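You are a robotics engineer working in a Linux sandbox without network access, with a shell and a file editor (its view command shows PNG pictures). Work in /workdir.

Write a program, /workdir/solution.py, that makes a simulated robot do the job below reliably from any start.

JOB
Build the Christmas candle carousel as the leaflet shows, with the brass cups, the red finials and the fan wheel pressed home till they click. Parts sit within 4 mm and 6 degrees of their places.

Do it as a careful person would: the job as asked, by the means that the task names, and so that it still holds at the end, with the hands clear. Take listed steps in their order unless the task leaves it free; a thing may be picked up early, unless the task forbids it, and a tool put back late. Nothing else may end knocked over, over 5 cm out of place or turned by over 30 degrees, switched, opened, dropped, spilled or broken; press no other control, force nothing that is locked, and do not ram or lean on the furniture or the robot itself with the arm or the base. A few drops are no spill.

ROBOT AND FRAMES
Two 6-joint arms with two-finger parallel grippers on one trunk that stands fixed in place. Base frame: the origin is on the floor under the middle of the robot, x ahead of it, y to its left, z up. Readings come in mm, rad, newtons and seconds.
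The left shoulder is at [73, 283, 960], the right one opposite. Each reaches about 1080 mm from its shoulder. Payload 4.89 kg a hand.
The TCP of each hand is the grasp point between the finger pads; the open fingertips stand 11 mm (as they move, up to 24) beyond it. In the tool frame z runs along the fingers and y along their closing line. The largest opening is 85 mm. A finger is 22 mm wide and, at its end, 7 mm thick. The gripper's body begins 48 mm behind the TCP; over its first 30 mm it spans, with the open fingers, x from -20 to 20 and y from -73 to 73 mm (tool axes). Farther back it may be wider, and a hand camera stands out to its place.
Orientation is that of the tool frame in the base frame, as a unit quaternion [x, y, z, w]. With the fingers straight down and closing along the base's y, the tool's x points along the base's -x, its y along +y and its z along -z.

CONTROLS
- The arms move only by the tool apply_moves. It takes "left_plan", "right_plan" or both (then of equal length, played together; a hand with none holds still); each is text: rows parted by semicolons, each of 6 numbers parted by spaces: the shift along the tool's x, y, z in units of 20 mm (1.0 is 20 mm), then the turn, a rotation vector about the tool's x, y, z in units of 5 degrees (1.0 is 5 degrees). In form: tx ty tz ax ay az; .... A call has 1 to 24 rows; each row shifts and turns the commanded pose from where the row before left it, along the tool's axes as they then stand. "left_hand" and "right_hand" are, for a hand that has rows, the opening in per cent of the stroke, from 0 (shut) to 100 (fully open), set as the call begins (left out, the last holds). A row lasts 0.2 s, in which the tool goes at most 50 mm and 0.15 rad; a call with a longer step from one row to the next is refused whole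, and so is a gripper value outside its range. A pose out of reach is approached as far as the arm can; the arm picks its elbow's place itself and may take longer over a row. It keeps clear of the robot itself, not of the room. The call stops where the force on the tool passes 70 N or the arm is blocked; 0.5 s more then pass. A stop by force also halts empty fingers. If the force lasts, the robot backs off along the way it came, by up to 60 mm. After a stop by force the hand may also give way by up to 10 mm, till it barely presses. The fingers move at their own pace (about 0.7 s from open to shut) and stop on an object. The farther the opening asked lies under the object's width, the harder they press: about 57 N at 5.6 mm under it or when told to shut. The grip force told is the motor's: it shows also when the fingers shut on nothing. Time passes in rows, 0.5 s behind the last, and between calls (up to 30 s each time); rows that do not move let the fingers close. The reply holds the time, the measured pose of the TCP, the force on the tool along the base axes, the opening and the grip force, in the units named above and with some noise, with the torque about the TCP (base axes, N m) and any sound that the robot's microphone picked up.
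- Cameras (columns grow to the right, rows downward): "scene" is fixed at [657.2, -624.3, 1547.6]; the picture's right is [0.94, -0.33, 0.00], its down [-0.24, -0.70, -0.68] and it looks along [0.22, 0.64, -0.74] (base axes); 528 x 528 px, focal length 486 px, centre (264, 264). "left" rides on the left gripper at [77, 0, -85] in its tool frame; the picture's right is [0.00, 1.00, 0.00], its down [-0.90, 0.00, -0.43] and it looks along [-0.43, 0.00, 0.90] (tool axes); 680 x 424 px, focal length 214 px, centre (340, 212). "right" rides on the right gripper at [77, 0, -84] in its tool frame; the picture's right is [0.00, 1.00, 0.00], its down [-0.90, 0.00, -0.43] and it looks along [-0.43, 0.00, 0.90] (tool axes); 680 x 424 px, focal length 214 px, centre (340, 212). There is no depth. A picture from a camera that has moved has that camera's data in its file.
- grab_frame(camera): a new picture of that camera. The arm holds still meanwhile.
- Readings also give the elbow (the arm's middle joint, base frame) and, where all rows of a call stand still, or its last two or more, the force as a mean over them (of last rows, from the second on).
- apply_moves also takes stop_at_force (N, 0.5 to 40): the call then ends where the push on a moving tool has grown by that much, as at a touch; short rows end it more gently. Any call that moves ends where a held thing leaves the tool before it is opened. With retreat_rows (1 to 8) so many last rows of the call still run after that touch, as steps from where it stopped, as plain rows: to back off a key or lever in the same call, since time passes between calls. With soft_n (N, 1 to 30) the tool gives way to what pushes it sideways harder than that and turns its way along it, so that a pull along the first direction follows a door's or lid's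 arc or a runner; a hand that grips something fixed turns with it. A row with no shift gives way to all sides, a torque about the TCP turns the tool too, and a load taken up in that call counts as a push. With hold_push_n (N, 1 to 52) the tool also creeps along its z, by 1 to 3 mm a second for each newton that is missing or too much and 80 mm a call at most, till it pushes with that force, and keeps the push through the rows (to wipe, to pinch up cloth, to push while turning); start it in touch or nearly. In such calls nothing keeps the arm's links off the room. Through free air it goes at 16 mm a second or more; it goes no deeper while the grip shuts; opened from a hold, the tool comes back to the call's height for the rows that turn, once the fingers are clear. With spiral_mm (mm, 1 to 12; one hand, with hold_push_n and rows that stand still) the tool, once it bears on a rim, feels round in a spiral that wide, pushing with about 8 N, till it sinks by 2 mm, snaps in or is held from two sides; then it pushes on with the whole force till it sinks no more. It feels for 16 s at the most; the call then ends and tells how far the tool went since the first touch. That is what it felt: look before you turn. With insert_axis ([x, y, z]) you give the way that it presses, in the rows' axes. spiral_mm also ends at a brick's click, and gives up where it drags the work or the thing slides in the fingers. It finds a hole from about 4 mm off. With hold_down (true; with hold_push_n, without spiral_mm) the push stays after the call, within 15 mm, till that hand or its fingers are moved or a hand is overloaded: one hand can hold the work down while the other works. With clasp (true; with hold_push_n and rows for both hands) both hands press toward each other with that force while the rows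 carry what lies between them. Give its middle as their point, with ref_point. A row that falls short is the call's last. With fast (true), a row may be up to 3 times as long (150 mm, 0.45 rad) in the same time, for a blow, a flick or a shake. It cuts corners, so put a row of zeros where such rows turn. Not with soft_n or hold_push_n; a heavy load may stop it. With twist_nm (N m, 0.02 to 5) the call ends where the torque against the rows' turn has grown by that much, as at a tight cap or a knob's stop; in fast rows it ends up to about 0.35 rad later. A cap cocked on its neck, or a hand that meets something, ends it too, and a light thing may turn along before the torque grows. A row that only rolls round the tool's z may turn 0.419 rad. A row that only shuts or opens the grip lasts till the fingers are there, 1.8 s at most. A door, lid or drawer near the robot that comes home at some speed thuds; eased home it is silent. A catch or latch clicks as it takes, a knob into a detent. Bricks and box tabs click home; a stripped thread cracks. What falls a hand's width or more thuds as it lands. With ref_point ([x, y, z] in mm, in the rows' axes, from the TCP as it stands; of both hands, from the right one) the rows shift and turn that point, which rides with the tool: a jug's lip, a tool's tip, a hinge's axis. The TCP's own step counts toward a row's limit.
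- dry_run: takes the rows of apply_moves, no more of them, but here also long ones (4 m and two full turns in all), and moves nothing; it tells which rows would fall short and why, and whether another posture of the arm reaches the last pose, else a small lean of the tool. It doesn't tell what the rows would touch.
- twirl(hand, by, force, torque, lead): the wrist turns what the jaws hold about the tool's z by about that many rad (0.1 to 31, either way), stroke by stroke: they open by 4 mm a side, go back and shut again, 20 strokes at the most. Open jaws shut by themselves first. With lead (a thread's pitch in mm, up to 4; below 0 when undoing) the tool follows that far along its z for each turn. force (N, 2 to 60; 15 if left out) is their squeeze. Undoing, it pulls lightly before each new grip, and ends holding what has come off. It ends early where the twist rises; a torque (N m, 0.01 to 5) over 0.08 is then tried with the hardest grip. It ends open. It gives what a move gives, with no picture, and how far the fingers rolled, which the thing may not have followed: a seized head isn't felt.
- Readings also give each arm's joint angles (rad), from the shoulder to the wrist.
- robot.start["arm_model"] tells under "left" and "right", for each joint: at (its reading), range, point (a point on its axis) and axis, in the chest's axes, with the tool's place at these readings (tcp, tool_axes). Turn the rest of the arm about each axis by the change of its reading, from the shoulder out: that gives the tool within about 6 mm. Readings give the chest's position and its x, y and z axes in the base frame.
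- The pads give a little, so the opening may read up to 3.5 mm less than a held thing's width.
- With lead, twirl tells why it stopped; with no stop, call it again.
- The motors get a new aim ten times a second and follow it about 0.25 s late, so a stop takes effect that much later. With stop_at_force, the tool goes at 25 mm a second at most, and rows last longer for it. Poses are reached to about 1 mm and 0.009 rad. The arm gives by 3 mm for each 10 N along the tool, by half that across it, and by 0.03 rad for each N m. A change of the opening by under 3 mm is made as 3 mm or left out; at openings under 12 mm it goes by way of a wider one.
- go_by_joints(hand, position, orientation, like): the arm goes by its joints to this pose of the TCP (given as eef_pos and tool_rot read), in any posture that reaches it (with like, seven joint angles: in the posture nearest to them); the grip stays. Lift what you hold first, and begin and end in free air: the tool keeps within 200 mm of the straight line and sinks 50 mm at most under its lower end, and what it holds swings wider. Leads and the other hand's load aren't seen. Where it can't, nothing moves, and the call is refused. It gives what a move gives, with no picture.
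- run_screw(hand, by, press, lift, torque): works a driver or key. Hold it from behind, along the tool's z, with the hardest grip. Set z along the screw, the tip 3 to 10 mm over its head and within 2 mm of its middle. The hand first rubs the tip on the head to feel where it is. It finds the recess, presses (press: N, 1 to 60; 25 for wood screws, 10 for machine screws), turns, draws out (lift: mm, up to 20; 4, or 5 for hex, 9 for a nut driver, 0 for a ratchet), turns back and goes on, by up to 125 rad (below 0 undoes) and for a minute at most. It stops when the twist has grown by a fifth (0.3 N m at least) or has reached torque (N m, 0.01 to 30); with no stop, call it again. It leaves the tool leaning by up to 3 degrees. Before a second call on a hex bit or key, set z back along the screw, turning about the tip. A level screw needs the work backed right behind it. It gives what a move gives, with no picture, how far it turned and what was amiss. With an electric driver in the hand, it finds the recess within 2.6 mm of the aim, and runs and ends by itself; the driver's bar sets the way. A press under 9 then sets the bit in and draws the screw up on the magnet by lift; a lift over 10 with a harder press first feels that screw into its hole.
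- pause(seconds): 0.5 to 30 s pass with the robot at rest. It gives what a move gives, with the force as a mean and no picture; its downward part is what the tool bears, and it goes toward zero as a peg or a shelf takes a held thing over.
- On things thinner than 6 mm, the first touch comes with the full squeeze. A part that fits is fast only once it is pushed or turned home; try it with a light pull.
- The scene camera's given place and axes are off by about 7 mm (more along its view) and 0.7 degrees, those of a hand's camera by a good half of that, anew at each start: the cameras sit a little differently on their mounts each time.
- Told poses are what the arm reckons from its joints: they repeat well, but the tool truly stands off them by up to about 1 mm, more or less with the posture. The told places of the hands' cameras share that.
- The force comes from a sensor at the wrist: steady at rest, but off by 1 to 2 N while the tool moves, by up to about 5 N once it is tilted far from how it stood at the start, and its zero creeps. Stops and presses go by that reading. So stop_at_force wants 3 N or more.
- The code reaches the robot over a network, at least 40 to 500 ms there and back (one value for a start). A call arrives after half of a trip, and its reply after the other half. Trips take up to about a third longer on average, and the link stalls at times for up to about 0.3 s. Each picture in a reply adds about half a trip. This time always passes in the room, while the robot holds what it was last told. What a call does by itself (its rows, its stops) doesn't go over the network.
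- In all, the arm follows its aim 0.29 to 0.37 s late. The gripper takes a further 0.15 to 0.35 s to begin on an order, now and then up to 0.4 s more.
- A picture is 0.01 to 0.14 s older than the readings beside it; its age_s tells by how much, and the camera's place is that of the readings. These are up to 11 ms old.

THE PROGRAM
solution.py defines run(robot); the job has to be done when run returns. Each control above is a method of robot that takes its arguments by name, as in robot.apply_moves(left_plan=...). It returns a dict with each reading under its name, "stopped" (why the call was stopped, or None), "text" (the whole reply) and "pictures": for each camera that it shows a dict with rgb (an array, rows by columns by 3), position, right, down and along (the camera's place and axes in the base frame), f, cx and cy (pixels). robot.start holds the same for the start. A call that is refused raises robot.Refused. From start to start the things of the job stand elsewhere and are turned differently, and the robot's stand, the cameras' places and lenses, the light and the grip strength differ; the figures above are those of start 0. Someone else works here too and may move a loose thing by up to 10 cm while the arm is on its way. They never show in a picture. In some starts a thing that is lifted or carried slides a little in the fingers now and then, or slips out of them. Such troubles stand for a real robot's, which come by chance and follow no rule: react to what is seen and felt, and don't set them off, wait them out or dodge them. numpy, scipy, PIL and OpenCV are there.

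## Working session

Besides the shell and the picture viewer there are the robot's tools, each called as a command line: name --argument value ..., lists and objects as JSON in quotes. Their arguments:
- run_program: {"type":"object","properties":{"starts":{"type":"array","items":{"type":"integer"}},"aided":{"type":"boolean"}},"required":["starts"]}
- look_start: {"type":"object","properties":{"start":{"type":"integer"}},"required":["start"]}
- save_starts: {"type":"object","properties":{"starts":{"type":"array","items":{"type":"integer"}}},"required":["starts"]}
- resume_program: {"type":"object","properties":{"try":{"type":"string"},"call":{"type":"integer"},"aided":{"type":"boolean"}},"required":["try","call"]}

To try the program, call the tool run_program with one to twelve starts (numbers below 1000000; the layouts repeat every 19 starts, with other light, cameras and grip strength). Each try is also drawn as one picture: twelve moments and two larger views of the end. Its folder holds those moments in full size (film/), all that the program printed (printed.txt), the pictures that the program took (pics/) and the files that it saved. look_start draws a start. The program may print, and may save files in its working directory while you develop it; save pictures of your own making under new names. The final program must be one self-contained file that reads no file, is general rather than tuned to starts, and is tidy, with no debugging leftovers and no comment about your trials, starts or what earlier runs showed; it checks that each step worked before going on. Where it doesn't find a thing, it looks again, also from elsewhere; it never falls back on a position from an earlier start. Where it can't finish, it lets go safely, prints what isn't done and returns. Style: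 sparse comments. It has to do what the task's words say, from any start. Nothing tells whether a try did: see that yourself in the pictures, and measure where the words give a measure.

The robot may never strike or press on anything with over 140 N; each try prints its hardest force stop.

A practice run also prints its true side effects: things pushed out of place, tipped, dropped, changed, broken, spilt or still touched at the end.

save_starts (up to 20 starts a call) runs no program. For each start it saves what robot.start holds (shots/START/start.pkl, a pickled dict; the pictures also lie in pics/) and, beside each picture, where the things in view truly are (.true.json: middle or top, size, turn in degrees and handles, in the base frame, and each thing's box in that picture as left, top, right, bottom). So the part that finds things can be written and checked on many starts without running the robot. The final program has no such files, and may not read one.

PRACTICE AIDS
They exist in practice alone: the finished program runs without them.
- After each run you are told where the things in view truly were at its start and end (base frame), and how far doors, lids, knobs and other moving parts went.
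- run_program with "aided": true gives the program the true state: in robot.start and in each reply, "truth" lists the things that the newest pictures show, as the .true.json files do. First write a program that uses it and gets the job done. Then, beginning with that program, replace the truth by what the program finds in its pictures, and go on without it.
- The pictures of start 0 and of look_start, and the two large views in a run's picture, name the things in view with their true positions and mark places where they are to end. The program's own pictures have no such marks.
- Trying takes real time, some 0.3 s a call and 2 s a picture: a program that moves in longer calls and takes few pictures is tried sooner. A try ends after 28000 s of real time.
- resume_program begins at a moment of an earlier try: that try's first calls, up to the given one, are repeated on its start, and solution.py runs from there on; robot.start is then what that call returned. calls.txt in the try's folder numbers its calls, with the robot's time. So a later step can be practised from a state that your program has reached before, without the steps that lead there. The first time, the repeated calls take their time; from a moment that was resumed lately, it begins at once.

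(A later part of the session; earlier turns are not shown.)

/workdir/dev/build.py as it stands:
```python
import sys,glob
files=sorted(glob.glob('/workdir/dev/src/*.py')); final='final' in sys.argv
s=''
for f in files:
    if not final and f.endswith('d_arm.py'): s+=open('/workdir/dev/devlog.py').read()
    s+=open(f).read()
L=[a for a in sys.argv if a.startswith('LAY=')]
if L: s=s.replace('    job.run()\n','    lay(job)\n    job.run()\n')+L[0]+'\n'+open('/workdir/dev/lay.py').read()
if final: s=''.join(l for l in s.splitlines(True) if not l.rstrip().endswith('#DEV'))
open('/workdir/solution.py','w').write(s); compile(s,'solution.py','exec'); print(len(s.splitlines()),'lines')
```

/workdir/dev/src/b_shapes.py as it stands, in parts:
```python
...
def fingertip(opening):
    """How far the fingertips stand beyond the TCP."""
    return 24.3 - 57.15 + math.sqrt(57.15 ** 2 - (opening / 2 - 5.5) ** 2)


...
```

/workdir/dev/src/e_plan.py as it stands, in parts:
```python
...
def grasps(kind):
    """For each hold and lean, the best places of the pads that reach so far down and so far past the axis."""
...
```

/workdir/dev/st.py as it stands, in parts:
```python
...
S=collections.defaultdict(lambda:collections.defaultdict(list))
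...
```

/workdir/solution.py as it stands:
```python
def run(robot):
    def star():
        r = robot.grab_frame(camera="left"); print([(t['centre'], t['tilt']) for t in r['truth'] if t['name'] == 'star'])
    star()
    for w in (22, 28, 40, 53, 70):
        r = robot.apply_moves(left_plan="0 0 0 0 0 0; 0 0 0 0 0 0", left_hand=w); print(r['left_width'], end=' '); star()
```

```bash
cd /workdir/dev; cat src/d_arm.py src/e_plan.py; cat lay.py; cat sl.py
```

```text
# ---------------------------------------------------------------- arms

UPPER_ARM, FOREARM, WRIST_BACK, WRIST_SIDE, WRIST_LINK = 425.0, 392.0, 242.0, 134.0, 100.0
STROKE = 85.0


def aimed(heading, tilt):
    """A tool that points down and, by the tilt, toward the heading. Its camera is at the back."""
    return spin(heading) @ turn(-tilt * LEFT) @ np.diag([-1.0, 1, -1])


def dot(a, b):
    return (a * b).sum(-1)


class Posture:
    """How an arm stands with its tool at one pose, or at each of many."""

    def __init__(self, arm, p, R):
        z = R[..., 2]
        wrist = p - WRIST_BACK * z - arm.root
        radius = np.maximum(np.hypot(wrist[..., 0], wrist[..., 1]), 2 * WRIST_SIDE)
        heading = np.arctan2(wrist[..., 1], wrist[..., 0]) + np.arcsin(arm.side * WRIST_SIDE / radius)
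        self.out = np.stack([np.cos(heading), np.sin(heading), 0 * heading], -1)
        across = np.cross(UP, self.out)
        self.link = np.cross(z, across)
        self.link /= np.linalg.norm(self.link, axis=-1, keepdims=True) + 1e-9
        knuckle = wrist - WRIST_LINK * self.link
        self.forward = dot(knuckle, self.out)
        self.rise = knuckle[..., 2]
        self.span = np.hypot(self.forward, self.rise)
        self.roll = np.arctan2(dot(R[..., 1], self.link), -dot(R[..., 0], self.link))
        self.tilt = np.arccos(np.clip(-z[..., 2], -1, 1))
        bend = np.arccos(np.clip((UPPER_ARM ** 2 + self.span ** 2 - FOREARM ** 2) / (2 * UPPER_ARM * self.span), -1, 1))
        lean = (np.arctan2(self.forward, self.rise) - bend)[..., None]
        elbow = UPPER_ARM * (np.sin(lean) * self.out + np.cos(lean) * UP)
        end = knuckle + arm.side * 127 * across
        self.joints = arm.root + np.stack([wrist, knuckle, (knuckle + end) / 2, end]
                                          + [end + k * (elbow - end) for k in (0.2, 0.4, 0.6)], -2)

    def strain(self):
        """How awkward the posture is; endless where the arm can't take it."""
        possible = (self.span < 797) & (self.forward > 290) & (abs(self.roll) < 2.9) & (self.tilt < 62 * DEG)
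        return np.where(possible, (self.tilt / 0.7) ** 2 + ramp(self.span, 765, 797) + 0.15 * abs(self.roll), np.inf)


class Arm:
    def __init__(self, robot, hand):
        self.robot, self.hand, self.side = robot, hand, 1 if hand == "left" else -1
        self.root = np.add(robot.start["chest position"], robot.start["arm_model"][hand]["point"][0])
        self.camera, self.offsets = Camera(robot.start["pictures"][hand]), []
        self.part, self.grasp, self.held, self.gripped, self.heard = None, None, None, 0.0, ""
        self.read(robot.start)
        self.aim, self.zero = self.pose, self.force

    def read(self, reply):
        hand = self.hand
        self.pose = Pose(reply[hand + "_eef_pos"], Rotation.from_quat(reply[hand + "_tool_rot"]).as_matrix())
        self.force, self.width = np.array(reply[hand + "_contact_force"], float), reply[hand + "_width"]
        self.heard += str(reply.get("heard", ""))

    @property
    def push(self):
        """The force on the tool, less what was last read in free air."""
        return self.force - self.zero

    @property
    def clicked(self):
        return "snap" in self.heard or "click" in self.heard

    def play(self, poses, step=35.0, still=0, opening=None, pushing=False, **options):
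        """Leads the tool through the poses. Gives why it was stopped, or None.

        Rows start from the measured pose, except while the arm pushes and so lags behind its aim.
        """
        if not pushing:
            self.aim = self.pose
        if opening is not None:
            options[self.hand + "_hand"] = round(100 * opening / STROKE, 1)
        path = [self.aim]
        for goal in poses:
            last = path[-1]
            count = math.ceil(max(norm(goal.p - last.p) / step, last.angle_to(goal) / 0.135, 1e-3))
            path += [last.toward(goal, k / count) for k in range(1, count + 1)]
        path += path[-1:] * still
        rows = [np.r_[a.into(b.p) / 20, rotvec(a.R.T @ b.R) / (5 * DEG)] for a, b in zip(path, path[1:])]
        for first in range(0, len(rows), 24):
            plan = "; ".join(" ".join("%.5f" % value for value in row) for row in rows[first:first + 24])
            reply = self.robot.apply_moves(**{self.hand + "_plan": plan}, **options)
            self.read(reply)
            LOG.move(self, reply, path[min(first + 24, len(rows))], options)  #DEV
            if reply["stopped"]:
                self.aim = self.pose
                return reply["stopped"]
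        self.aim = path[-1]
        return None

    def in_reach(self, pose):
        """The pose, drawn in toward the shoulder if it is too far."""
        for _ in range(3):
            posture = Posture(self, pose.p, pose.R)
            pose = pose.moved(-posture.out * max(posture.forward - math.sqrt(806 ** 2 - posture.rise ** 2), 0))
        return pose

    def column(self, pose, start, end):
        """Poses straight over a pose, from one height to another."""
        heights = np.linspace(start, end, math.ceil(abs(end - start) / 34) + 1)[1:]
        return [self.in_reach(pose.moved((height - pose.p[2]) * UP)) for height in heights]

    def sweep(self, start, goal, height):
        """Level poses round the shoulder from over start to over goal, with no joint near its end."""
        def state(pose):
            arm = pose.p - self.root
            return np.r_[apart(pose.p, self.root), bearing(arm), Posture(self, pose.p, pose.R).roll, pose.axis]

        first, last = state(start), state(goal)
        angle = abs(last - first)[1:3].sum() + between(start.axis, goal.axis)
        count = math.ceil(max(apart(start.p, goal.p) / 33, angle / 0.14, 1))
        poses = []
        for radius, heading, roll, *z in np.linspace(first, last, count + 1):
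            p, z = np.r_[(self.root + radius * level(heading))[:2], height], unit(z)
            x = -Posture(self, p, swing(UP, z)).link
            poses.append(self.in_reach(Pose(p, np.c_[x, np.cross(z, x), z] @ spin(roll))))
        return poses

    def picture(self):
        """A picture, the tool's pose as it was taken, and the opening."""
        picture = self.robot.grab_frame(camera=self.hand)["pictures"][self.hand]
        u, _, vt = np.linalg.svd(np.c_[picture["right"], picture["down"], picture["along"]])
        tool = Pose(picture["position"], u @ vt) * MOUNT.inv()
        self.offsets.append(tool.p - self.pose.p)
        LOG.picture(self, picture, tool.moved(-np.median(self.offsets, 0)))  #DEV
        return picture["rgb"], tool.moved(-np.median(self.offsets, 0)), self.width


# ---------------------------------------------------------------- planning

class Ground:
    """How high things stand, seen from above, with their outlines widened by 2, 4, 8, 16 and 64 mm."""
    CELL = 2.0

    def __init__(self, points, floor=TABLE):
        self.floor, self.origin = floor, points[:, :2].min(0) - 70
        self.shape = np.int32((points[:, :2].max(0) + 70 - self.origin) / self.CELL)
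        heights = np.zeros(self.shape.prod(), np.uint8)
        np.maximum.at(heights, self.index(points), np.uint8(np.clip(points[:, 2] - floor + 0.5, 0, 255)))
        maps = [cv2.dilate(heights.reshape(self.shape), disc(cells)) for cells in (1, 2, 4, 8)]
        self.maps = [m.ravel() for m in maps + [cv2.dilate(maps[-1], disc(8), iterations=3)]]

    def index(self, points):
        i, j = (np.clip(np.int32((points[..., k] - self.origin[k]) / self.CELL + 0.5), 0, self.shape[k] - 1) for k in (0, 1))
        return i * self.shape[1] + j

    def gaps(self, points, *levels):
        """For each set of points, the least height over the ground at each level of widening."""
        index, heights = self.index(points), points[..., 2] - self.floor
        return [(heights - self.maps[k][index]).min(-1) for k in levels]

    def tool_gaps(self, p, R, points, *levels):
        """The same for the points of a tool at each of many poses."""
        batches = [slice(k, k + 100) for k in range(0, len(p) + 1, 100)]
        return np.hstack([self.gaps(spread(p[some], R[some], points), *levels) for some in batches])


@functools.lru_cache(None)
def hand_points(opening):
    fingers, rest = gripper(opening)
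    palm = skin(rest[2:3], 5)
    return [np.float32(skin(fingers, 4)), np.float32(np.r_[skin(rest, 10), palm[palm[:, 2] > -60]])]


def spread(p, R, points):
    """The points of a tool, for each of many poses."""
    return points @ np.float32(R).transpose(0, 2, 1) + np.float32(p)[:, None]


class Grasp:
    """A way to hold a part: the tool's pose in the part's frame, before any turn about the part's axis."""

    def __init__(self, pose, width, cost, across=None):
        self.pose, self.width, self.cost, self.across = pose, round(width), cost, across
        self.lean = between(pose.axis, -UP)


TURNS = np.array([spin(k * 15 * DEG) for k in range(24)])


@functools.lru_cache(None)
def grasps(kind):
    """For each hold and lean, the best places of the pads that reach so far down and so far past the axis."""
    found, falls = [], any(45 < tilt < 135 for tilt in kind.rests)
    leans = (0, 10, 20, 30, 38, 45, 52, 59) + (75, 90, 105, 128) * falls + (143, 158) * (kind is CUP)
    for (low, high, width, floor, *across), lean in itertools.product(kind.holds, leans):
        R = aimed(0, lean * DEG)
        tips = np.array([[x, 0, z] for x in range(-16, 25) for z in range(low - 24, high + 8)], float)

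        def margins(points):
            x, _, z = ((points - tips[:, None]) @ R).T
            return np.minimum(11 - abs(x), np.minimum(-z, 38 + z)).T

        line = margins(np.outer(np.arange(low + 0.5, high), UP))
        length, depth = (line > 1).sum(1), line.max(1)
        cost = 8 / np.clip(length, 0.1, 16) + 2 / np.maximum(depth, 0.1) + 0.003 * abs(tips[:, 2] - kind.middle[2])
        wide = kind.skin @ spin(sum(across) * DEG)
        wide = np.unique(np.round(wide[abs(wide[:, 1]) > width / 2 + 0.8] * [0.5, 0, 0.5]), axis=0) * 2
        x, _, z = ((np.r_[[kind.height * UP], wide] - tips[:, None]) @ R).T
        pinched = ((z < 0.8) & (abs(x) < np.where(z < -38, 19, 11.8)))[1:].any(0)
        on_palm = (z[0] < -43 - fingertip(width)) & (abs(x[0]) < 22)
        cost[(length < 4) | (depth < 2.5) | pinched | on_palm] = np.inf
        past, lowest = tips[:, 0] + 11 * abs(math.cos(lean * DEG)), tips[:, 2] - 11 * math.sin(lean * DEG)
        chosen = set()
        limits = (99, 7.5, 6, 4.5, 3.5) if falls and lean > 25 else (99,)
        for most, least in itertools.product(limits, np.linspace(floor, high - 7, 4)):
            allowed = np.where((past <= most) & (lowest >= least), cost, np.inf)
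            if allowed.min() < np.inf:
                chosen.add(allowed.argmin())
        for k, flip, along in itertools.product(sorted(chosen), (0, math.pi), (0, -45, 45) if kind is BAR else [0]):
            pose = Pose(tips[k] - fingertip(width) * R[:, 2] + along * AHEAD, R @ spin(flip))
            found.append(Grasp(pose, width, cost[k] + abs(along) / 30 + sum(across) / 30, *across))
    if kind in (FINIAL, CANDLE, CUP):
        for past, aside, flip in itertools.product((4, 7), (0, -6, 6), (-90, 90)):
            tip = [past - fingertip(kind.height), aside, kind.height / 2]
            found.append(Grasp(Pose(tip, aimed(0, 90 * DEG) @ spin(flip * DEG)), kind.height, 6 + abs(aside) / 6 - past / 4))
    return found


def hand_cost(ground, p, R, opening):
    """What it costs to have the hand at each pose, for how near it comes to things."""
    fingers, rest = hand_points(opening)
    touching, near, close = ground.tool_gaps(p, R, fingers, 0, 1, 2)
    body, beside, wide = ground.tool_gaps(p, R, rest, 1, 2, 3)
    cost = 1.2 * (near < 1) + 0.4 * (close < 1) + 0.5 * ramp(-touching, -4, -1.5) + 1.2 * (beside < 4) + 0.4 * (wide < 8)
    return np.where((touching < 1.4) | (body < 4), np.inf, cost)


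def arm_cost(ground, posture):
    gap = ground.gaps(posture.joints, 4)[0] - 62
    return posture.strain() + np.where(gap < 3, np.inf, ramp(-gap, -25, -3))


class Stop:
    """A pose at which a part is taken or left, with the cost of each arm, grasp and turn about the part's axis.

    symmetry: the turn about its axis that makes no difference here, 0 for any. rise: the way out of a hole.
    """

    def __init__(self, kind, pose, arms, holds, symmetry, extra=0.0, rise=0.0, seat=None, added=0.0):
        self.kind, self.pose, self.arms, self.holds = kind, pose, arms, holds
        self.extra, self.seat, self.opening = extra, seat, None
        self.stride = max(round(symmetry / (15 * DEG)), 1)
        p, R = self.tools()
        tips = np.array([[fingertip(grasp.width)] for grasp in holds])
        lowest = p[..., 2] + tips * R[..., 2, 2] - 11 * abs(R[..., 2, 0])
        across = np.array([[np.nan if grasp.across is None else grasp.across] for grasp in holds])
        barred = ((15 * np.arange(24) - across) % 180 > 0) | (lowest < TABLE + 1.4)
        too_far = np.array([Posture(arm, p + (rise + 25) * UP, R).span > 804 for arm in arms])
        self.own = np.float32(np.where(barred | too_far, np.inf, 4 * abs(R[..., 2, 1])) + added)
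        self.rate(self.own + np.array([Posture(arm, p, R).strain() for arm in arms]))

    def tools(self):
        """The tool's place and axes for each grasp and turn."""
        p = np.array([grasp.pose.p for grasp in self.holds]) @ TURNS.transpose(0, 2, 1)
        R = self.pose.R @ TURNS @ np.array([grasp.pose.R for grasp in self.holds])[:, None]
        return self.pose.out(p).transpose(1, 0, 2), R

    def rate(self, cost):
        """best: for each arm, grasp and turn, the least cost among the turns that make no difference."""
        self.cost = np.float32(cost)
        folded = np.float32(cost.reshape(*cost.shape[:2], -1, self.stride).min(2) + self.extra)
        self.best = np.tile(folded, 24 // self.stride) if self.stride > 1 else folded

    def check(self, ground):
        """Adds the cost of coming near other things, or near the part itself with the open hand."""
        itself = Ground(self.pose.out(self.kind.skin), self.pose.out(self.kind.corners)[:, 2].min() - 60)
        p, R = self.tools()
        room, self.opening = np.full(p.shape[:2], np.inf), np.zeros(p.shape[:2], np.uint8)
        widths = np.array([[grasp.width] for grasp in self.holds])
        for width in np.unique(widths):
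            some = np.isfinite(self.cost).any(0) & (widths == width)
            shut = room.copy()
            shut[some] = hand_cost(ground, p[some], R[some], width)
            for play, extra in ((18, 0), (9, 1), (30, 2.5)):
                opening = min(width + play, STROKE)
                some &= room > shut + extra
                fingers, rest = (itself.tool_gaps(p[some], R[some], points, 0)[0] for points in hand_points(opening))
                cost = np.maximum(shut[some], hand_cost(ground, p[some], R[some], opening))
                cost += np.where((fingers < 1) | (rest < 3), np.inf, extra)
                self.opening[some] = np.where(cost < room[some], opening, self.opening[some])
                room[some] = np.minimum(room[some], cost)
        self.rate(self.own + room + np.array([arm_cost(ground, Posture(arm, p, R)) for arm in self.arms]))

    def hand(self, arm, grasp, turn_index):
        """The tool's pose and the opening, for the cheapest turn that comes to the same as the given one."""
        turns = np.arange(turn_index % self.stride, 24, self.stride)
        k = turns[self.cost[arm, grasp, turns].argmin()]
        return self.pose * Pose(0 * UP, TURNS[k]) * self.holds[grasp].pose, int(self.opening[grasp, k])


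def first_move(start, relays, goals, ground):
    """The cheapest way from the start to any goal in up to four moves.

    Gives its cost and its first move as (arm, grasp, hand that takes, stop, hand that leaves), or None.
    """
    holding = np.array([[grasp.cost + 1.5] for grasp in start.holds], np.float32)
    while True:
        layers = [[(stop.best, [stop]) for stop in goals]]
        for _ in range(3 if relays else 0):
            costs = np.array(np.broadcast_arrays(*[cost for cost, _ in layers[-1]], relays[0].best))[:-1] + holding
            least, which = costs.min(0), costs.argmin(0)
            onward = [(stop, stop.best + least) for stop in relays]
            layers.append([(stop.best + total.min() - stop.extra, [stop] + layers[-1][which.flat[total.argmin()]][1])
                           for stop, total in onward])
        taking = start.best + holding
        totals, chain = min(((taking + cost, chain) for cost, chain in sum(layers, [])), key=lambda way: way[0].min())
        if totals.min() == np.inf:
            return np.inf, None
        unchecked = [stop for stop in [start] + chain if stop.opening is None]
        if not unchecked:
            arm, grasp, k = np.unravel_index(totals.argmin(), totals.shape)
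            return totals.min(), (start.arms[arm], start.holds[grasp], start.hand(arm, grasp, k), chain[0],
                                  chain[0].hand(arm, grasp, k))
        for stop in unchecked:
            stop.check(ground)




def lay(job):
    w = job.world; job.look_round(); rng = np.random.default_rng(int(w.base.pose.p[0]))
    job.target = job.building_spot(); track = np.linspace(w.base.pose.p, job.target, 12)
    job.keep_out = np.vstack([slab(circle(r, 400), 0) + p for p in track for r in (40, 80, 120)])
    tipped = 0
    for _ in range(12):
        try:
            if w.stale: job.look_round()
            if not w.loose(STAR): w.missed.add(STAR); w.stale = True; continue
            part = w.loose(STAR)[0]; spots = w.free_spots(part, 60, job.keep_out)[:10]
            if part.pose.tilt < 0.5:
                holds = [g for g in grasps(STAR) if g.lean < 0.4 and g.width < 10]
                goals = [Stop(STAR, STAR.resting(s, 0, h * DEG), job.arms, holds, STAR.period, c + rng.uniform(0, 2)) for s, c in spots for h in range(0, 180, 30)]
                move = goals and first_move(Stop(STAR, part.pose, job.arms, holds, STAR.period), [], goals, w.ground(part))[1]
                if not move: LOG.say('NOLAY'); break
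                arm, grasp, take, stop, leave = move
                if job.pick(arm, part, grasp, *take):
                    job.lift(arm, 25); tool = leave[0]; job.travel(arm, tool.moved(25 * UP)); sign = rng.choice([-1, 1])
                    foot = (tool * arm.held).p; way = sign * tool.R[:, 1]; tool = tool.turned(turn(np.cross(UP, way) * 22 * DEG), foot)
                    job.move(arm, [tool.moved(25 * UP)], still=1); job.touch_down(arm, tool.moved(6 * UP), tool.moved(-12 * UP), 4); job.relax(arm); arm.part = None
                    arm.play([], still=2, opening=60); arm.play([arm.pose.moved(25 * way + 50 * UP), arm.pose.moved(25 * way + 90 * UP)], step=10); w.stale = True; tipped += 1; LOG.say('TIPPED')
            elif tipped >= LAY: break
            else:
                move = first_move(job.start_stop(part), job.relay_stops(part, grasps(STAR)), [s for s in job.relay_stops(part, grasps(STAR)) if s.pose.tilt < 0.1], w.ground(part))[1]
                if not move: LOG.say('NOSTAND'); break
                job.carry(part, move)
        except Trouble as t:
            LOG.say('TROUBLE', 'lay', t); job.free_hands(); w.stale = True
    LOG.say('LAID'); print(LOG.calls, 'laid'); w.stale = True; job.run = lambda: 0
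import re,glob,sys
for f in sorted(glob.glob('/workdir/runs/%s*/log.txt'%sys.argv[1])):
    L=open(f).read().splitlines(); M={int(l.split()[0]):l for l in open(f.replace('log.txt','moves.txt'))}
    print(f[18:26],end=' ')
    for i,l in enumerate(L):
        m=re.search(r'PLAN star t(9\d|1\d\d) \w+ lean (\d+) c([\d.]+).*-> (SEAT|spot t\d+)',l)
        if m:
            c=int(l.split()[0]); w=[re.search(r' w ([\d.]+)',M[k]).group(1) for k in range(c,c+14) if k in M and "_hand': 0.0" in M[k]][:1]
            nxt=[x for x in L[i+1:i+12]]; j=[k for k,x in enumerate(nxt) if 'PLAN' in x or 'TROUBLE' in x or 'sits' in x or 'found' in x]; nxt=nxt[:j[0]+1] if j else nxt
            h=[x.split('|')[-1].split()[-1] for x in nxt if (' held ' in x or ' slid ' in x) and '|' in x]; d=[x.split()[-1] for x in nxt if ' down ' in x]
            r=[x.split('|')[-1].split()[-1] for x in nxt if ' refit ' in x and '|' in x][-1:]
            print('[%d %s/%s>%s w%s %s %s %s %s]'%(c,m.group(2),m.group(3),m.group(4)[-3:],w and w[0],''.join(h),''.join(d),''.join(r),nxt[-1].split('TROUBLE')[-1][4:22] if 'TROUBLE' in nxt[-1] else ''),end=' ')
    print()
```

```bash
cd /workdir/dev; cat src/f_world.py; cat devlog.py
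```

```text
# ---------------------------------------------------------------- what is where

class Part:
    def __init__(self, kind, pose, views=()):
        self.kind, self.pose, self.views = kind, pose, list(views)
        self.seat, self.seen_close, self.racked = None, False, False

    @property
    def middle(self):
        return self.pose.out(self.kind.middle)

    @property
    def top(self):
        return self.pose.out(self.kind.corners)[:, 2].max()

    def land(self, racks):
        """Makes the height exact if it is nearly that of the table or of a rack's hole."""
        lowest = self.pose.out(self.kind.corners)[:, 2].min()
        inside = any(cv2.pointPolygonTest(np.float32(rack[:4, :2]), self.pose.p[:2], False) > 0 for rack in racks)
        self.racked = self.pose.tilt < 0.1 and lowest < RACK - 4 and (inside or lowest > TABLE + 3)
        floor = RACK - self.kind.peg if self.racked else TABLE
        if abs(floor - lowest) < 4.5 and self.kind is not TURNTABLE:
            self.pose = self.pose.moved((floor - lowest) * UP)

    def overlaps(self, other):
        return any(a.kind.contains(a.pose.into(b.pose.out(b.kind.sparse))).mean() > 0.15
                   for a, b in ((self, other), (other, self)))


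class Seat:
    """Where a part belongs, in the frame of the base or of the turntable. depth: how far it slides in."""

    def __init__(self, kind, at, depth, symmetry=0, clicks=False):
        self.kind, self.local, self.depth, self.symmetry, self.clicks = kind, Pose(at), depth, symmetry * DEG, clicks
        self.part, self.pressed, self.seen = None, False, False

    @property
    def done(self):
        return self.part is not None and (self.pressed or not self.clicks)


def leaflet_steps():
    return ([Seat(TURNTABLE, 8 * UP, 12, symmetry=60)]
            + [Seat(TREE, p + 20.5 * UP, 8) for p in TREE_HOLES]
            + [Seat(CUP, p + 10 * UP, 10, clicks=True) for p in CUP_HOLES]
            + [Seat(PILLAR, p + 7 * UP, 13) for p in PILLAR_HOLES]
            + [Seat(BAR, 130 * UP, 60, symmetry=180)]
            + [Seat(FINIAL, p + 144 * UP, 12, clicks=True) for p in PILLAR_HOLES]
            + [Seat(CANDLE, p + 25 * UP, 14) for p in CUP_HOLES]
            + [Seat(FAN, 174.5 * UP, 15.5, symmetry=45, clicks=True), Seat(STAR, 200 * UP, 10, symmetry=180)])


class World:
    def __init__(self):
        self.seats, self.parts, self.racks = leaflet_steps(), [], []
        self.base, self.survey, self.fixed = None, None, np.zeros((0, 3))
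        self.stale, self.missed = True, set()

    def loose(self, kind=None):
        return [part for part in self.parts if not part.seat and part is not self.base and kind in (None, part.kind)]

    def lacking(self, kind):
        return STOCK[kind] - sum(part.kind is kind for part in self.parts)

    @property
    def begun(self):
        return any(seat.part for seat in self.seats)

    def ground(self, *without):
        points = [part.pose.out(part.kind.skin) for part in self.parts if part not in without]
        return Ground(np.vstack(points + [self.fixed, box((450, 1250), (-750, 750), [TABLE])]))

    def in_base(self, seat):
        return self.seats[0].local * seat.local if seat.kind is TREE else seat.local

    def place_of(self, seat):
        return self.base.pose * self.in_base(seat)

    def set_base(self, pose):
        self.base.pose = Pose([*pose.p[:2], TABLE], spin(pose.yaw))
        for seat in self.seats:
            if seat.part:
                seat.part.pose = self.place_of(seat)

    def turn_seat(self, seat, pose):
        """Notes how a part is turned in its seat."""
        seat.local = Pose(seat.local.p, seat.local.R @ spin((self.place_of(seat).inv() * pose).yaw))
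        self.set_base(self.base.pose)

    def fill(self, seat, part):
        seat.part, seat.pressed, seat.seen, part.seat, part.views = part, False, False, seat, []
        self.turn_seat(seat, part.pose)

    def forget(self, part):
        if part.seat:
            part.seat.part = None
        self.parts.remove(part)

    def carousel(self, turning=False):
        """What is built, in the base's frame. Unless asked for, the pieces that turn have no colour and only hide."""
        pieces = list(BASE.pieces)
        for seat in filter(lambda seat: seat.part, self.seats):
            for tone, corners in placed(seat.kind.pieces, self.in_base(seat)):
                turns = seat.kind in (TURNTABLE, TREE, FAN, STAR) and apart(corners.mean(0), (0, 0)) > 3
                pieces.append(("" if turns and not turning else tone, corners))
        return pieces

    def unhidden(self, views, point, own=None):
        """The views, blind where other parts stand in front of a point."""
        hulls = [corners for part in self.parts if part is not own for _, corners in placed(part.kind.pieces, part.pose)]
        middles = np.array([corners.mean(0) for corners in hulls])
        masked = []
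        for view in views:
            nearer = np.linalg.norm(middles - view.pose.p, axis=1) < norm(point - view.pose.p)
            front = [hulls[k] for k in np.flatnonzero(nearer & (middles[:, 2] > point[2]))]
            masked.append(view.with_blind(view.blind | view.shadow(front)))
        return masked

    def locate_carousel(self, views):
        pose, score = fit(self.carousel(), self.base.pose, views, (6, 6, 0.3, 0.1, 0.1, 4), (7, 4, 2, 2), pivot=20 * UP)
        LOG.say("carousel", round(score, 2), pose.p, round(pose.yaw / DEG, 1), LOG.truth("base", pose.p))  #DEV
        if score < 0.25:
            raise Trouble("the base is not where it was")
        self.set_base(pose)
        seat = self.seats[0]
        if seat.part:
            pieces = TURNTABLE.pieces + sum((placed(TREE.pieces, s.local) for s in self.seats[1:4] if s.part), [])
            starts = [seat.part.pose] + [best_turn(TURNTABLE, seat.part.pose, views)] * (not any(s.part for s in self.seats[1:4]))
            fits = [fit(pieces, start, views, (0.7, 0.7, 0.2, 0.1, 0.1, 15), (9, 5, 3, 2), pivot=30 * UP) for start in starts]
            self.turn_seat(seat, max(fits, key=lambda entry: entry[1])[0])

    def locate_seat(self, seat, views):
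        """The seat's pose, from what is seen right round it."""
        self.locate_carousel(views)
        rim = self.place_of(seat).out(seat.depth * UP)
        pose = self.base.pose
        if seat.kind is not BAR:
            pose, _ = fit(self.carousel(True), pose, views, (2, 2, 0.05, 0.01, 0.01, 0.01), (4, 2, 2), focus=rim)
            LOG.say("hole", pose.p - self.base.pose.p)  #DEV
        return Pose([*(pose * self.in_base(seat)).p[:2], self.place_of(seat).p[2]], self.place_of(seat).R)

    def refit(self, part, views):
        """Brings a loose part's pose in line with new views of it."""
        kind = part.kind
        views = self.unhidden(views + best_views(part.views, part.middle, 3), part.middle, part)
        pose, score = fit(kind.pieces, part.pose, views, resting_slack(part.pose, 4, 8), (7, 4, 2, 2))
        if not part.seen_close and (kind in (CUP, TREE, FINIAL) or score < 0.4):
            better, other = likeliest(kind, list(kind.stances(pose.out(kind.middle))), views)
            LOG.say("other", round(better, 2), other.p, round(other.tilt / DEG))  #DEV
            if better > score + 0.1 and (between(other.axis, pose.axis) > 8 * DEG or norm(other.p - pose.p) > 3):
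                pose = other
        newest = fit(kind.pieces, pose, views[:1], (1, 1, 0.5, 0.3, 0.3, 1), (2,))[1]
        LOG.say("refit", kind.name, round(score, 2), round(newest, 2), pose.out(kind.height / 2 * UP), round(pose.tilt / DEG), "moved", pose.p - part.pose.p, LOG.truth(kind.name, pose.p))  #DEV
        in_sight = sum(len(points) for _, points, _ in views[0].outlines(kind.pieces, pose))
        if newest < (0.12 if kind is PILLAR else 0.22) * ramp(in_sight, 25, 60):
            raise Trouble("the %s is not where it was" % kind.name)
        part.pose, part.seen_close = pose, True
        part.land(self.racks)

    def sits(self, seat, views):
        """Whether the seat's part is seen to be down in it."""
        kind, place = seat.kind, self.place_of(seat)
        views = self.unhidden(views, place.out(kind.middle), seat.part)
        if kind is FAN:
            place = best_turn(kind, place, views)
        lean = 50 / max(kind.height, kind.radius / 2)
        pose, score = fit(kind.pieces, place, views, (0.8, 0.8, 3, lean, lean, 10 * bool(kind.period)), (6, 4, 2, 2), pivot=0 * UP)
        high, limit = pose.p[2] - place.p[2], 8 if kind is PILLAR or seat.clicks and not seat.pressed else 4.5
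        LOG.say("sits", kind.name, round(score, 2), pose.p - place.p, round(pose.tilt / DEG, 1), LOG.truth(kind.name, pose.p))  #DEV
        if score < 0.33 or high > limit or pose.tilt > 6 * DEG:
            return False
        if kind.period and kind is not BAR:
            self.turn_seat(seat, pose)
        seat.seen = True
        return True

    def watch(self, view, carried):
        """Notes bare table, and whether any loose part in the view has gone from its place."""
        survey = self.survey
        table = view.tone("table") * (1 - view.blind)
        survey.bare |= survey.table & (view.layer(table, survey.ORIGIN, survey.CELL, survey.SHAPE, TABLE) > 0.9)
        for part in self.loose():
            kind = part.kind
            body = np.vstack([corners.mean(0) + 0.5 * (corners - corners.mean(0)) for tone, corners in kind.pieces if tone == kind.tone])
            body = part.pose.out(body)
            if part is not carried and norm(part.middle - view.pose.p) < 450 and view.sees(body).mean() > 0.8:
                if view.share("table", body) > 0.6 and view.share(kind.tone, body) < 0.1:
                    LOG.say("gone", kind.name, part.middle)  #DEV
                    self.stale = True

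    def take_stock(self, views):
        """Works out from a round of views what is built and where everything else is."""
        self.survey = survey = Survey(views)
        self.racks = survey.racks
        self.parts = [part for part in self.parts if part.seat]
        self.find_base(views)
        hidden = {}
        for seat in filter(lambda seat: seat.part, self.seats):
            if not self.sits(seat, best_views(views, seat.part.middle, 7)) and not (seat.pressed and seat.seen):
                if seat.seen:
                    hidden[seat] = seat.part
                self.forget(seat.part)
        wanted = filter(self.lacking, STOCK)
        found = [(score, Part(kind, pose, views)) for kind in wanted for score, pose in survey.find(kind)]
        for score, part in sorted(found, key=lambda entry: -entry[0]):
            spare = self.lacking(part.kind) - (score < 0.52) * sum(seat.kind is part.kind for seat in hidden)
            if score > (0.31 if part.kind in self.missed else 0.4) and spare > 0 and not any(map(part.overlaps, self.parts)):
                part.land(self.racks)
                self.parts.append(part)
                self.adopt(part)
                LOG.say("found", part.kind.name, round(score, 2), part.pose.out(part.kind.height / 2 * UP), round(part.pose.tilt / DEG), LOG.truth(part.kind.name, part.pose.p))  #DEV
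        # A part that was seen in its seat before and turns up nowhere else is only hard to see.
        for seat, part in hidden.items():
            if not seat.part and self.lacking(seat.kind):
                seat.part = part
                self.parts.append(part)
        self.racks = [rack for rack in self.racks if all(apart(rack.mean(0), fan.middle) > 80 for fan in self.loose(FAN))]
        self.racks += [slab(circle(50, 16) + part.pose.p[:2], TABLE, RACK) for part in self.loose(TURNTABLE) if part.racked]
        racks = skin(self.racks, 3.0) if self.racks else np.zeros((0, 3))
        self.fixed = np.r_[racks, survey.leaflet(np.vstack([racks] + [part.pose.out(part.kind.skin) for part in self.parts]))]
        self.stale = False

    def find_base(self, views):
        found = sorted(self.survey.find(BASE), key=lambda entry: -entry[0]) if self.base is None or not self.parts else []
        if self.parts:
            found = [self.search_carousel(views)]
        if not found or found[0][0] < 0.3:
            raise Trouble("the base is not found")
        pose = found[0][1]
        if self.base:
            pose = Pose(pose.p, spin(self.base.pose.yaw + wrap(pose.yaw - self.base.pose.yaw, math.pi)))
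        self.base = Part(BASE, pose)
        self.parts.append(self.base)
        self.set_base(pose)
        self.locate_carousel(best_views(views, pose.p, 7))

    def search_carousel(self, views):
        """Finds the base with parts on it, as (score, pose)."""
        views = best_views(views, self.base.pose.p, 7)
        dark = self.survey.layer("dark", RACK)
        cover = cv2.filter2D(dark, -1, np.float32(disc(35))) * self.survey.area
        centre = self.survey.points(np.unravel_index(cover.argmax(), cover.shape))[0]
        starts = [self.base.pose] + [Pose(centre, self.base.pose.R @ spin(a * DEG)) for a in range(-48, 49, 8)]
        fits = [fit(self.carousel(), start, views, (15, 15, 0.3, 0.1, 0.1, 6), (14, 8, 4, 2), pivot=20 * UP) for start in starts]
        return max(fits, key=lambda entry: entry[1])[::-1]

    def adopt(self, part):
        """Takes a part that turns up in an empty seat as placed."""
        for seat in self.seats:
            offset = self.place_of(seat).into(part.pose.p)
            if seat.kind is part.kind and not seat.part and apart(offset, (0, 0)) < 3 and part.pose.tilt < 5 * DEG:
                if -4 < offset[2] < (7 if seat.clicks else 2.5) and (seat.kind is not TREE or self.seats[0].part):
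                    self.fill(seat, part)

    def room(self, without, keep_out):
        """For each cell of the table, how far it is to the nearest thing or edge."""
        survey = self.survey
        free = survey.bare.copy()
        for points in [self.fixed, keep_out] + [part.pose.out(part.kind.skin) for part in self.parts if part is not without]:
            free[survey.cells(points)] = 0
        return cv2.distanceTransform(free, cv2.DIST_L2, 5) * survey.CELL

    def free_spots(self, part, radius, keep_out):
        """Spots well apart on the bare table, near ones first, each with a cost for being far or cramped."""
        room = self.room(part, keep_out)
        cells = np.argwhere(room > radius + 14)
        points = self.survey.points(cells)
        costs = (ramp(-room[tuple(cells.T)], -radius - 40, -radius - 14) + np.linalg.norm(points - part.middle, axis=1) / 600
                 + ramp(points[:, 0], 800, 1000) + ramp(abs(points[:, 1]), 250, 650))
        spots = []
        while len(spots) < 18 and len(points):
            best = costs.argmin()
            spots.append((points[best], costs[best]))
            far = np.linalg.norm(points - points[best], axis=1) > 75
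            points, costs = points[far], costs[far]
        return spots


import time, pickle, traceback, resource
np.set_printoptions(precision=1, suppress=True, linewidth=200)
class Log:
    NAMES = {'carousel base': 'base', 'fir tree': 'tree', 'candle cup': 'cup'}
    file = None; calls = 0; t = 0; true = []; records = []; job = None
    def open(self, robot):
        self.file = open('log.txt', 'w'); self.moves = open('moves.txt', 'w'); self.pk = open('looks.pkl', 'wb'); log = self
        class Proxy:
            start = robot.start
            def apply_moves(s, **k):
                log.calls += 1; r = robot.apply_moves(**k); log.t = r['t']; return r
            def grab_frame(s, **k):
                log.calls += 1; r = robot.grab_frame(**k); log.true = r.get('truth', []); return r
        return Proxy()
    def say(self, *a):
        a = [round(float(v), 2) if isinstance(v, np.floating) else v for v in a]
        print('%d %.0f' % (self.calls, time.process_time()), *a, file=self.file, flush=True)
        if a[0] == 'TROUBLE' and self.file: print(self.calls, *a)
    def truth(self, name, p):
        T = [t for t in self.true if self.NAMES.get(t['name'], t['name']) == name]
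        if not T: return ''
        t = min(T, key=lambda t: apart(t['centre'], p))
        return '| true %s y%d t%d' % (np.array(t['centre']), t['yaw'], t['tilt']) if apart(t['centre'], p) < 45 else ''
    def move(self, arm, r, aim, options):
        if not self.file: return
        print(self.calls, r['t'], arm.hand[0], arm.pose.p, 'e', arm.pose.p - aim.p, '%.1f' % (arm.pose.angle_to(aim) / DEG), 'F', arm.force, 'w', arm.width, r.get('heard', ''), (r['stopped'] or '')[:70], options or '', file=self.moves, flush=True)
        if r.get('heard') and r['heard'] != 'snap': self.say('heard', r['heard'])
    def picture(self, arm, picture, tool):
        w = self.job.world
        pickle.dump(dict(call=self.calls, hand=arm.hand, tool=(tool.p, tool.R), width=arm.width, seat=(arm.camera.seat.p, arm.camera.seat.R), f=picture['f'], cx=picture['cx'], cy=picture['cy'],
                         colour=arm.camera.table_colour, held=arm.part and (arm.part.kind.name, arm.held.p, arm.held.R), racks=w.racks, truth=self.true,
                         parts=[(q.kind.name, q.pose.p, q.pose.R, q.seat is not None) for q in w.parts if q is not arm.part]), self.pk); self.pk.flush()
    def held(self, arm, tool, pads, shift, evidence):
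        k = arm.part.kind; c = (tool * arm.held).out(k.height / 2 * UP)
        self.say('slid' if evidence > 0.045 else 'held', k.name, '%.3f' % evidence, shift.out(pads) - pads, '%.0f' % (rotvec(shift.R)[1] / DEG), 'at', c, self.truth(k.name, c))
    def plan(self, part, move):
        arm, grasp, take, stop, leave = move
        f = lambda t: '%s t%.0f r%.0f s%.0f' % (np.round(t.p), between(t.axis, -UP) / DEG, Posture(arm, t.p, t.R).roll / DEG, Posture(arm, t.p, t.R).span)
        self.say('PLAN', part.kind.name, 't%.0f' % (part.pose.tilt / DEG), arm.hand, 'lean %.0f c%.1f' % (grasp.lean / DEG, grasp.cost), f(take[0]), take[1], '->', 'SEAT' if stop.seat else 'spot t%.0f' % (stop.pose.tilt / DEG), f(leave[0]), leave[1])
LOG = Log()
```

```bash
cd /workdir/dev; python3 build.py; cd /workdir; python3 - <<'E'
import solution as S, numpy as np
for g in S.grasps(S.STAR):
    if g.pose.R[1,1]>0 and (g.lean<0.01 or (g.across and g.lean>1.2)):
        print(round(g.lean/S.DEG), g.width, g.across, np.round(g.pose.out(S.fingertip(g.width)*S.UP),1), round(g.cost,2))
E
cat dev/ed.py; cat dev/lg.sh dev/mv.sh; cat dev/st.py
```

```text
1857 lines
0 6 0 [-4.  0. 49.] 1.69
0 6 0 [ 0.  0. 32.] 0.68
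0 6 0 [ 0.  0. 37.] 0.7
0 6 0 [ 0.  0. 43.] 0.88
75 15 90 [1. 0. 8.] 4.62
75 15 90 [3. 0. 8.] 4.4
75 15 90 [4. 0. 8.] 4.32
75 15 90 [12.  0.  6.] 4.08
90 15 90 [ 3.  0. 10.] 4.53
90 15 90 [ 4.  0. 10.] 4.37
90 15 90 [ 5.  0. 10.] 4.27
90 15 90 [ 7.  0. 10.] 4.15
90 15 90 [11.  0. 10.] 4.06
105 15 90 [ 3.  0. 10.] 4.93
105 15 90 [ 4.  0. 10.] 4.49
105 15 90 [24.  0. 15.] 4.16
128 15 90 [-1.  0. 19.] 4.89
128 15 90 [ 0.  0. 18.] 4.81
128 15 90 [ 8.  0. 13.] 4.2
128 15 90 [22.  0. 21.] 4.52
128 15 90 [24.  0. 22.] 4.74
def sub(f,*pairs):
    p='/workdir/dev/'+('src/' if f[1]=='_' else '')+f; s=open(p).read()
    for a,b in zip(pairs[::2],pairs[1::2]):
        assert s.count(a)==1,(s.count(a),a); s=s.replace(a,b)
    open(p,'w').write(s)
#!/bin/bash
# lg.sh run from to [regex to drop]
awk -v a=$2 -v b=$3 '$1>=a && $1<=b' /workdir/runs/$1/log.txt | grep -vE "${4:-found|carousel}" | sed -E 's/ +/ /g; s/\[ /[/g; s/\. / /g; s/\.\]/]/g' | cut -c1-${W:-150}
#!/bin/bash
awk -v a=$2 -v b=$3 '$1>=a && $1<=b' /workdir/runs/$1/moves.txt | sed -E 's/ +/ /g; s/\[ /[/g; s/\. / /g; s/\.\]/]/g' | cut -c1-${W:-150}
import sys,re,collections,numpy as np,glob
np.set_printoptions(precision=1,suppress=True,linewidth=170)
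S=collections.defaultdict(lambda:collections.defaultdict(list))
vec=lambda s:np.array(s.split(),float)
for f in [f for a in sys.argv[1:] for f in sorted(glob.glob(f'/workdir/runs/{a}/log.txt'))]:
    n=0
    for l in open(f):
        if ' PLAN ' in l: n=0
        m=re.search(r' touch ([a-z ]+) \[(.*?)\]',l)
        if m:
            n+=1; v=vec(m[2])
            if n==1: S[m[1]]['n'].append(1); S[m[1]]['xy'].append(np.hypot(*v[:2])); S[m[1]]['z'].append(v[2])
            else: S[m[1]]['n'][-1]+=1
        m=re.search(r' sits ([a-z ]+) ([\d.]+) \[(.*?)\] ([\d.]+)',l)
        if m: S[m[1]]['sits'].append([float(m[2]),vec(m[3])[2],float(m[4])])
        m=re.search(r' pressed ([a-z ]+) (\'.*\') F \[(.*?)\] high (\S+)',l)
        if m: S[m[1]]['press'].append((m[2],round(vec(m[3])[2]),float(m[4])))
for k,d in S.items():
    s=np.array(d['sits']); 
    print(k,'tries',dict(collections.Counter(d['n'])),'xy %.1f'%np.mean(d['xy']),'z',np.percentile(d['z'],[0,25,50,75,100]),'| sits',np.int32(100*np.percentile(s[:,0],[0,5,50])),'z',np.percentile(s[:,1],[0,50,100]),'tilt %.1f'%s[:,2].max())
    if d['press']: print('    ',dict(collections.Counter(p[0] for p in d['press'])),'F',np.percentile([p[1] for p in d['press']],[0,50,100]),'high',np.percentile([p[2] for p in d['press']],[0,50,100]))
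```

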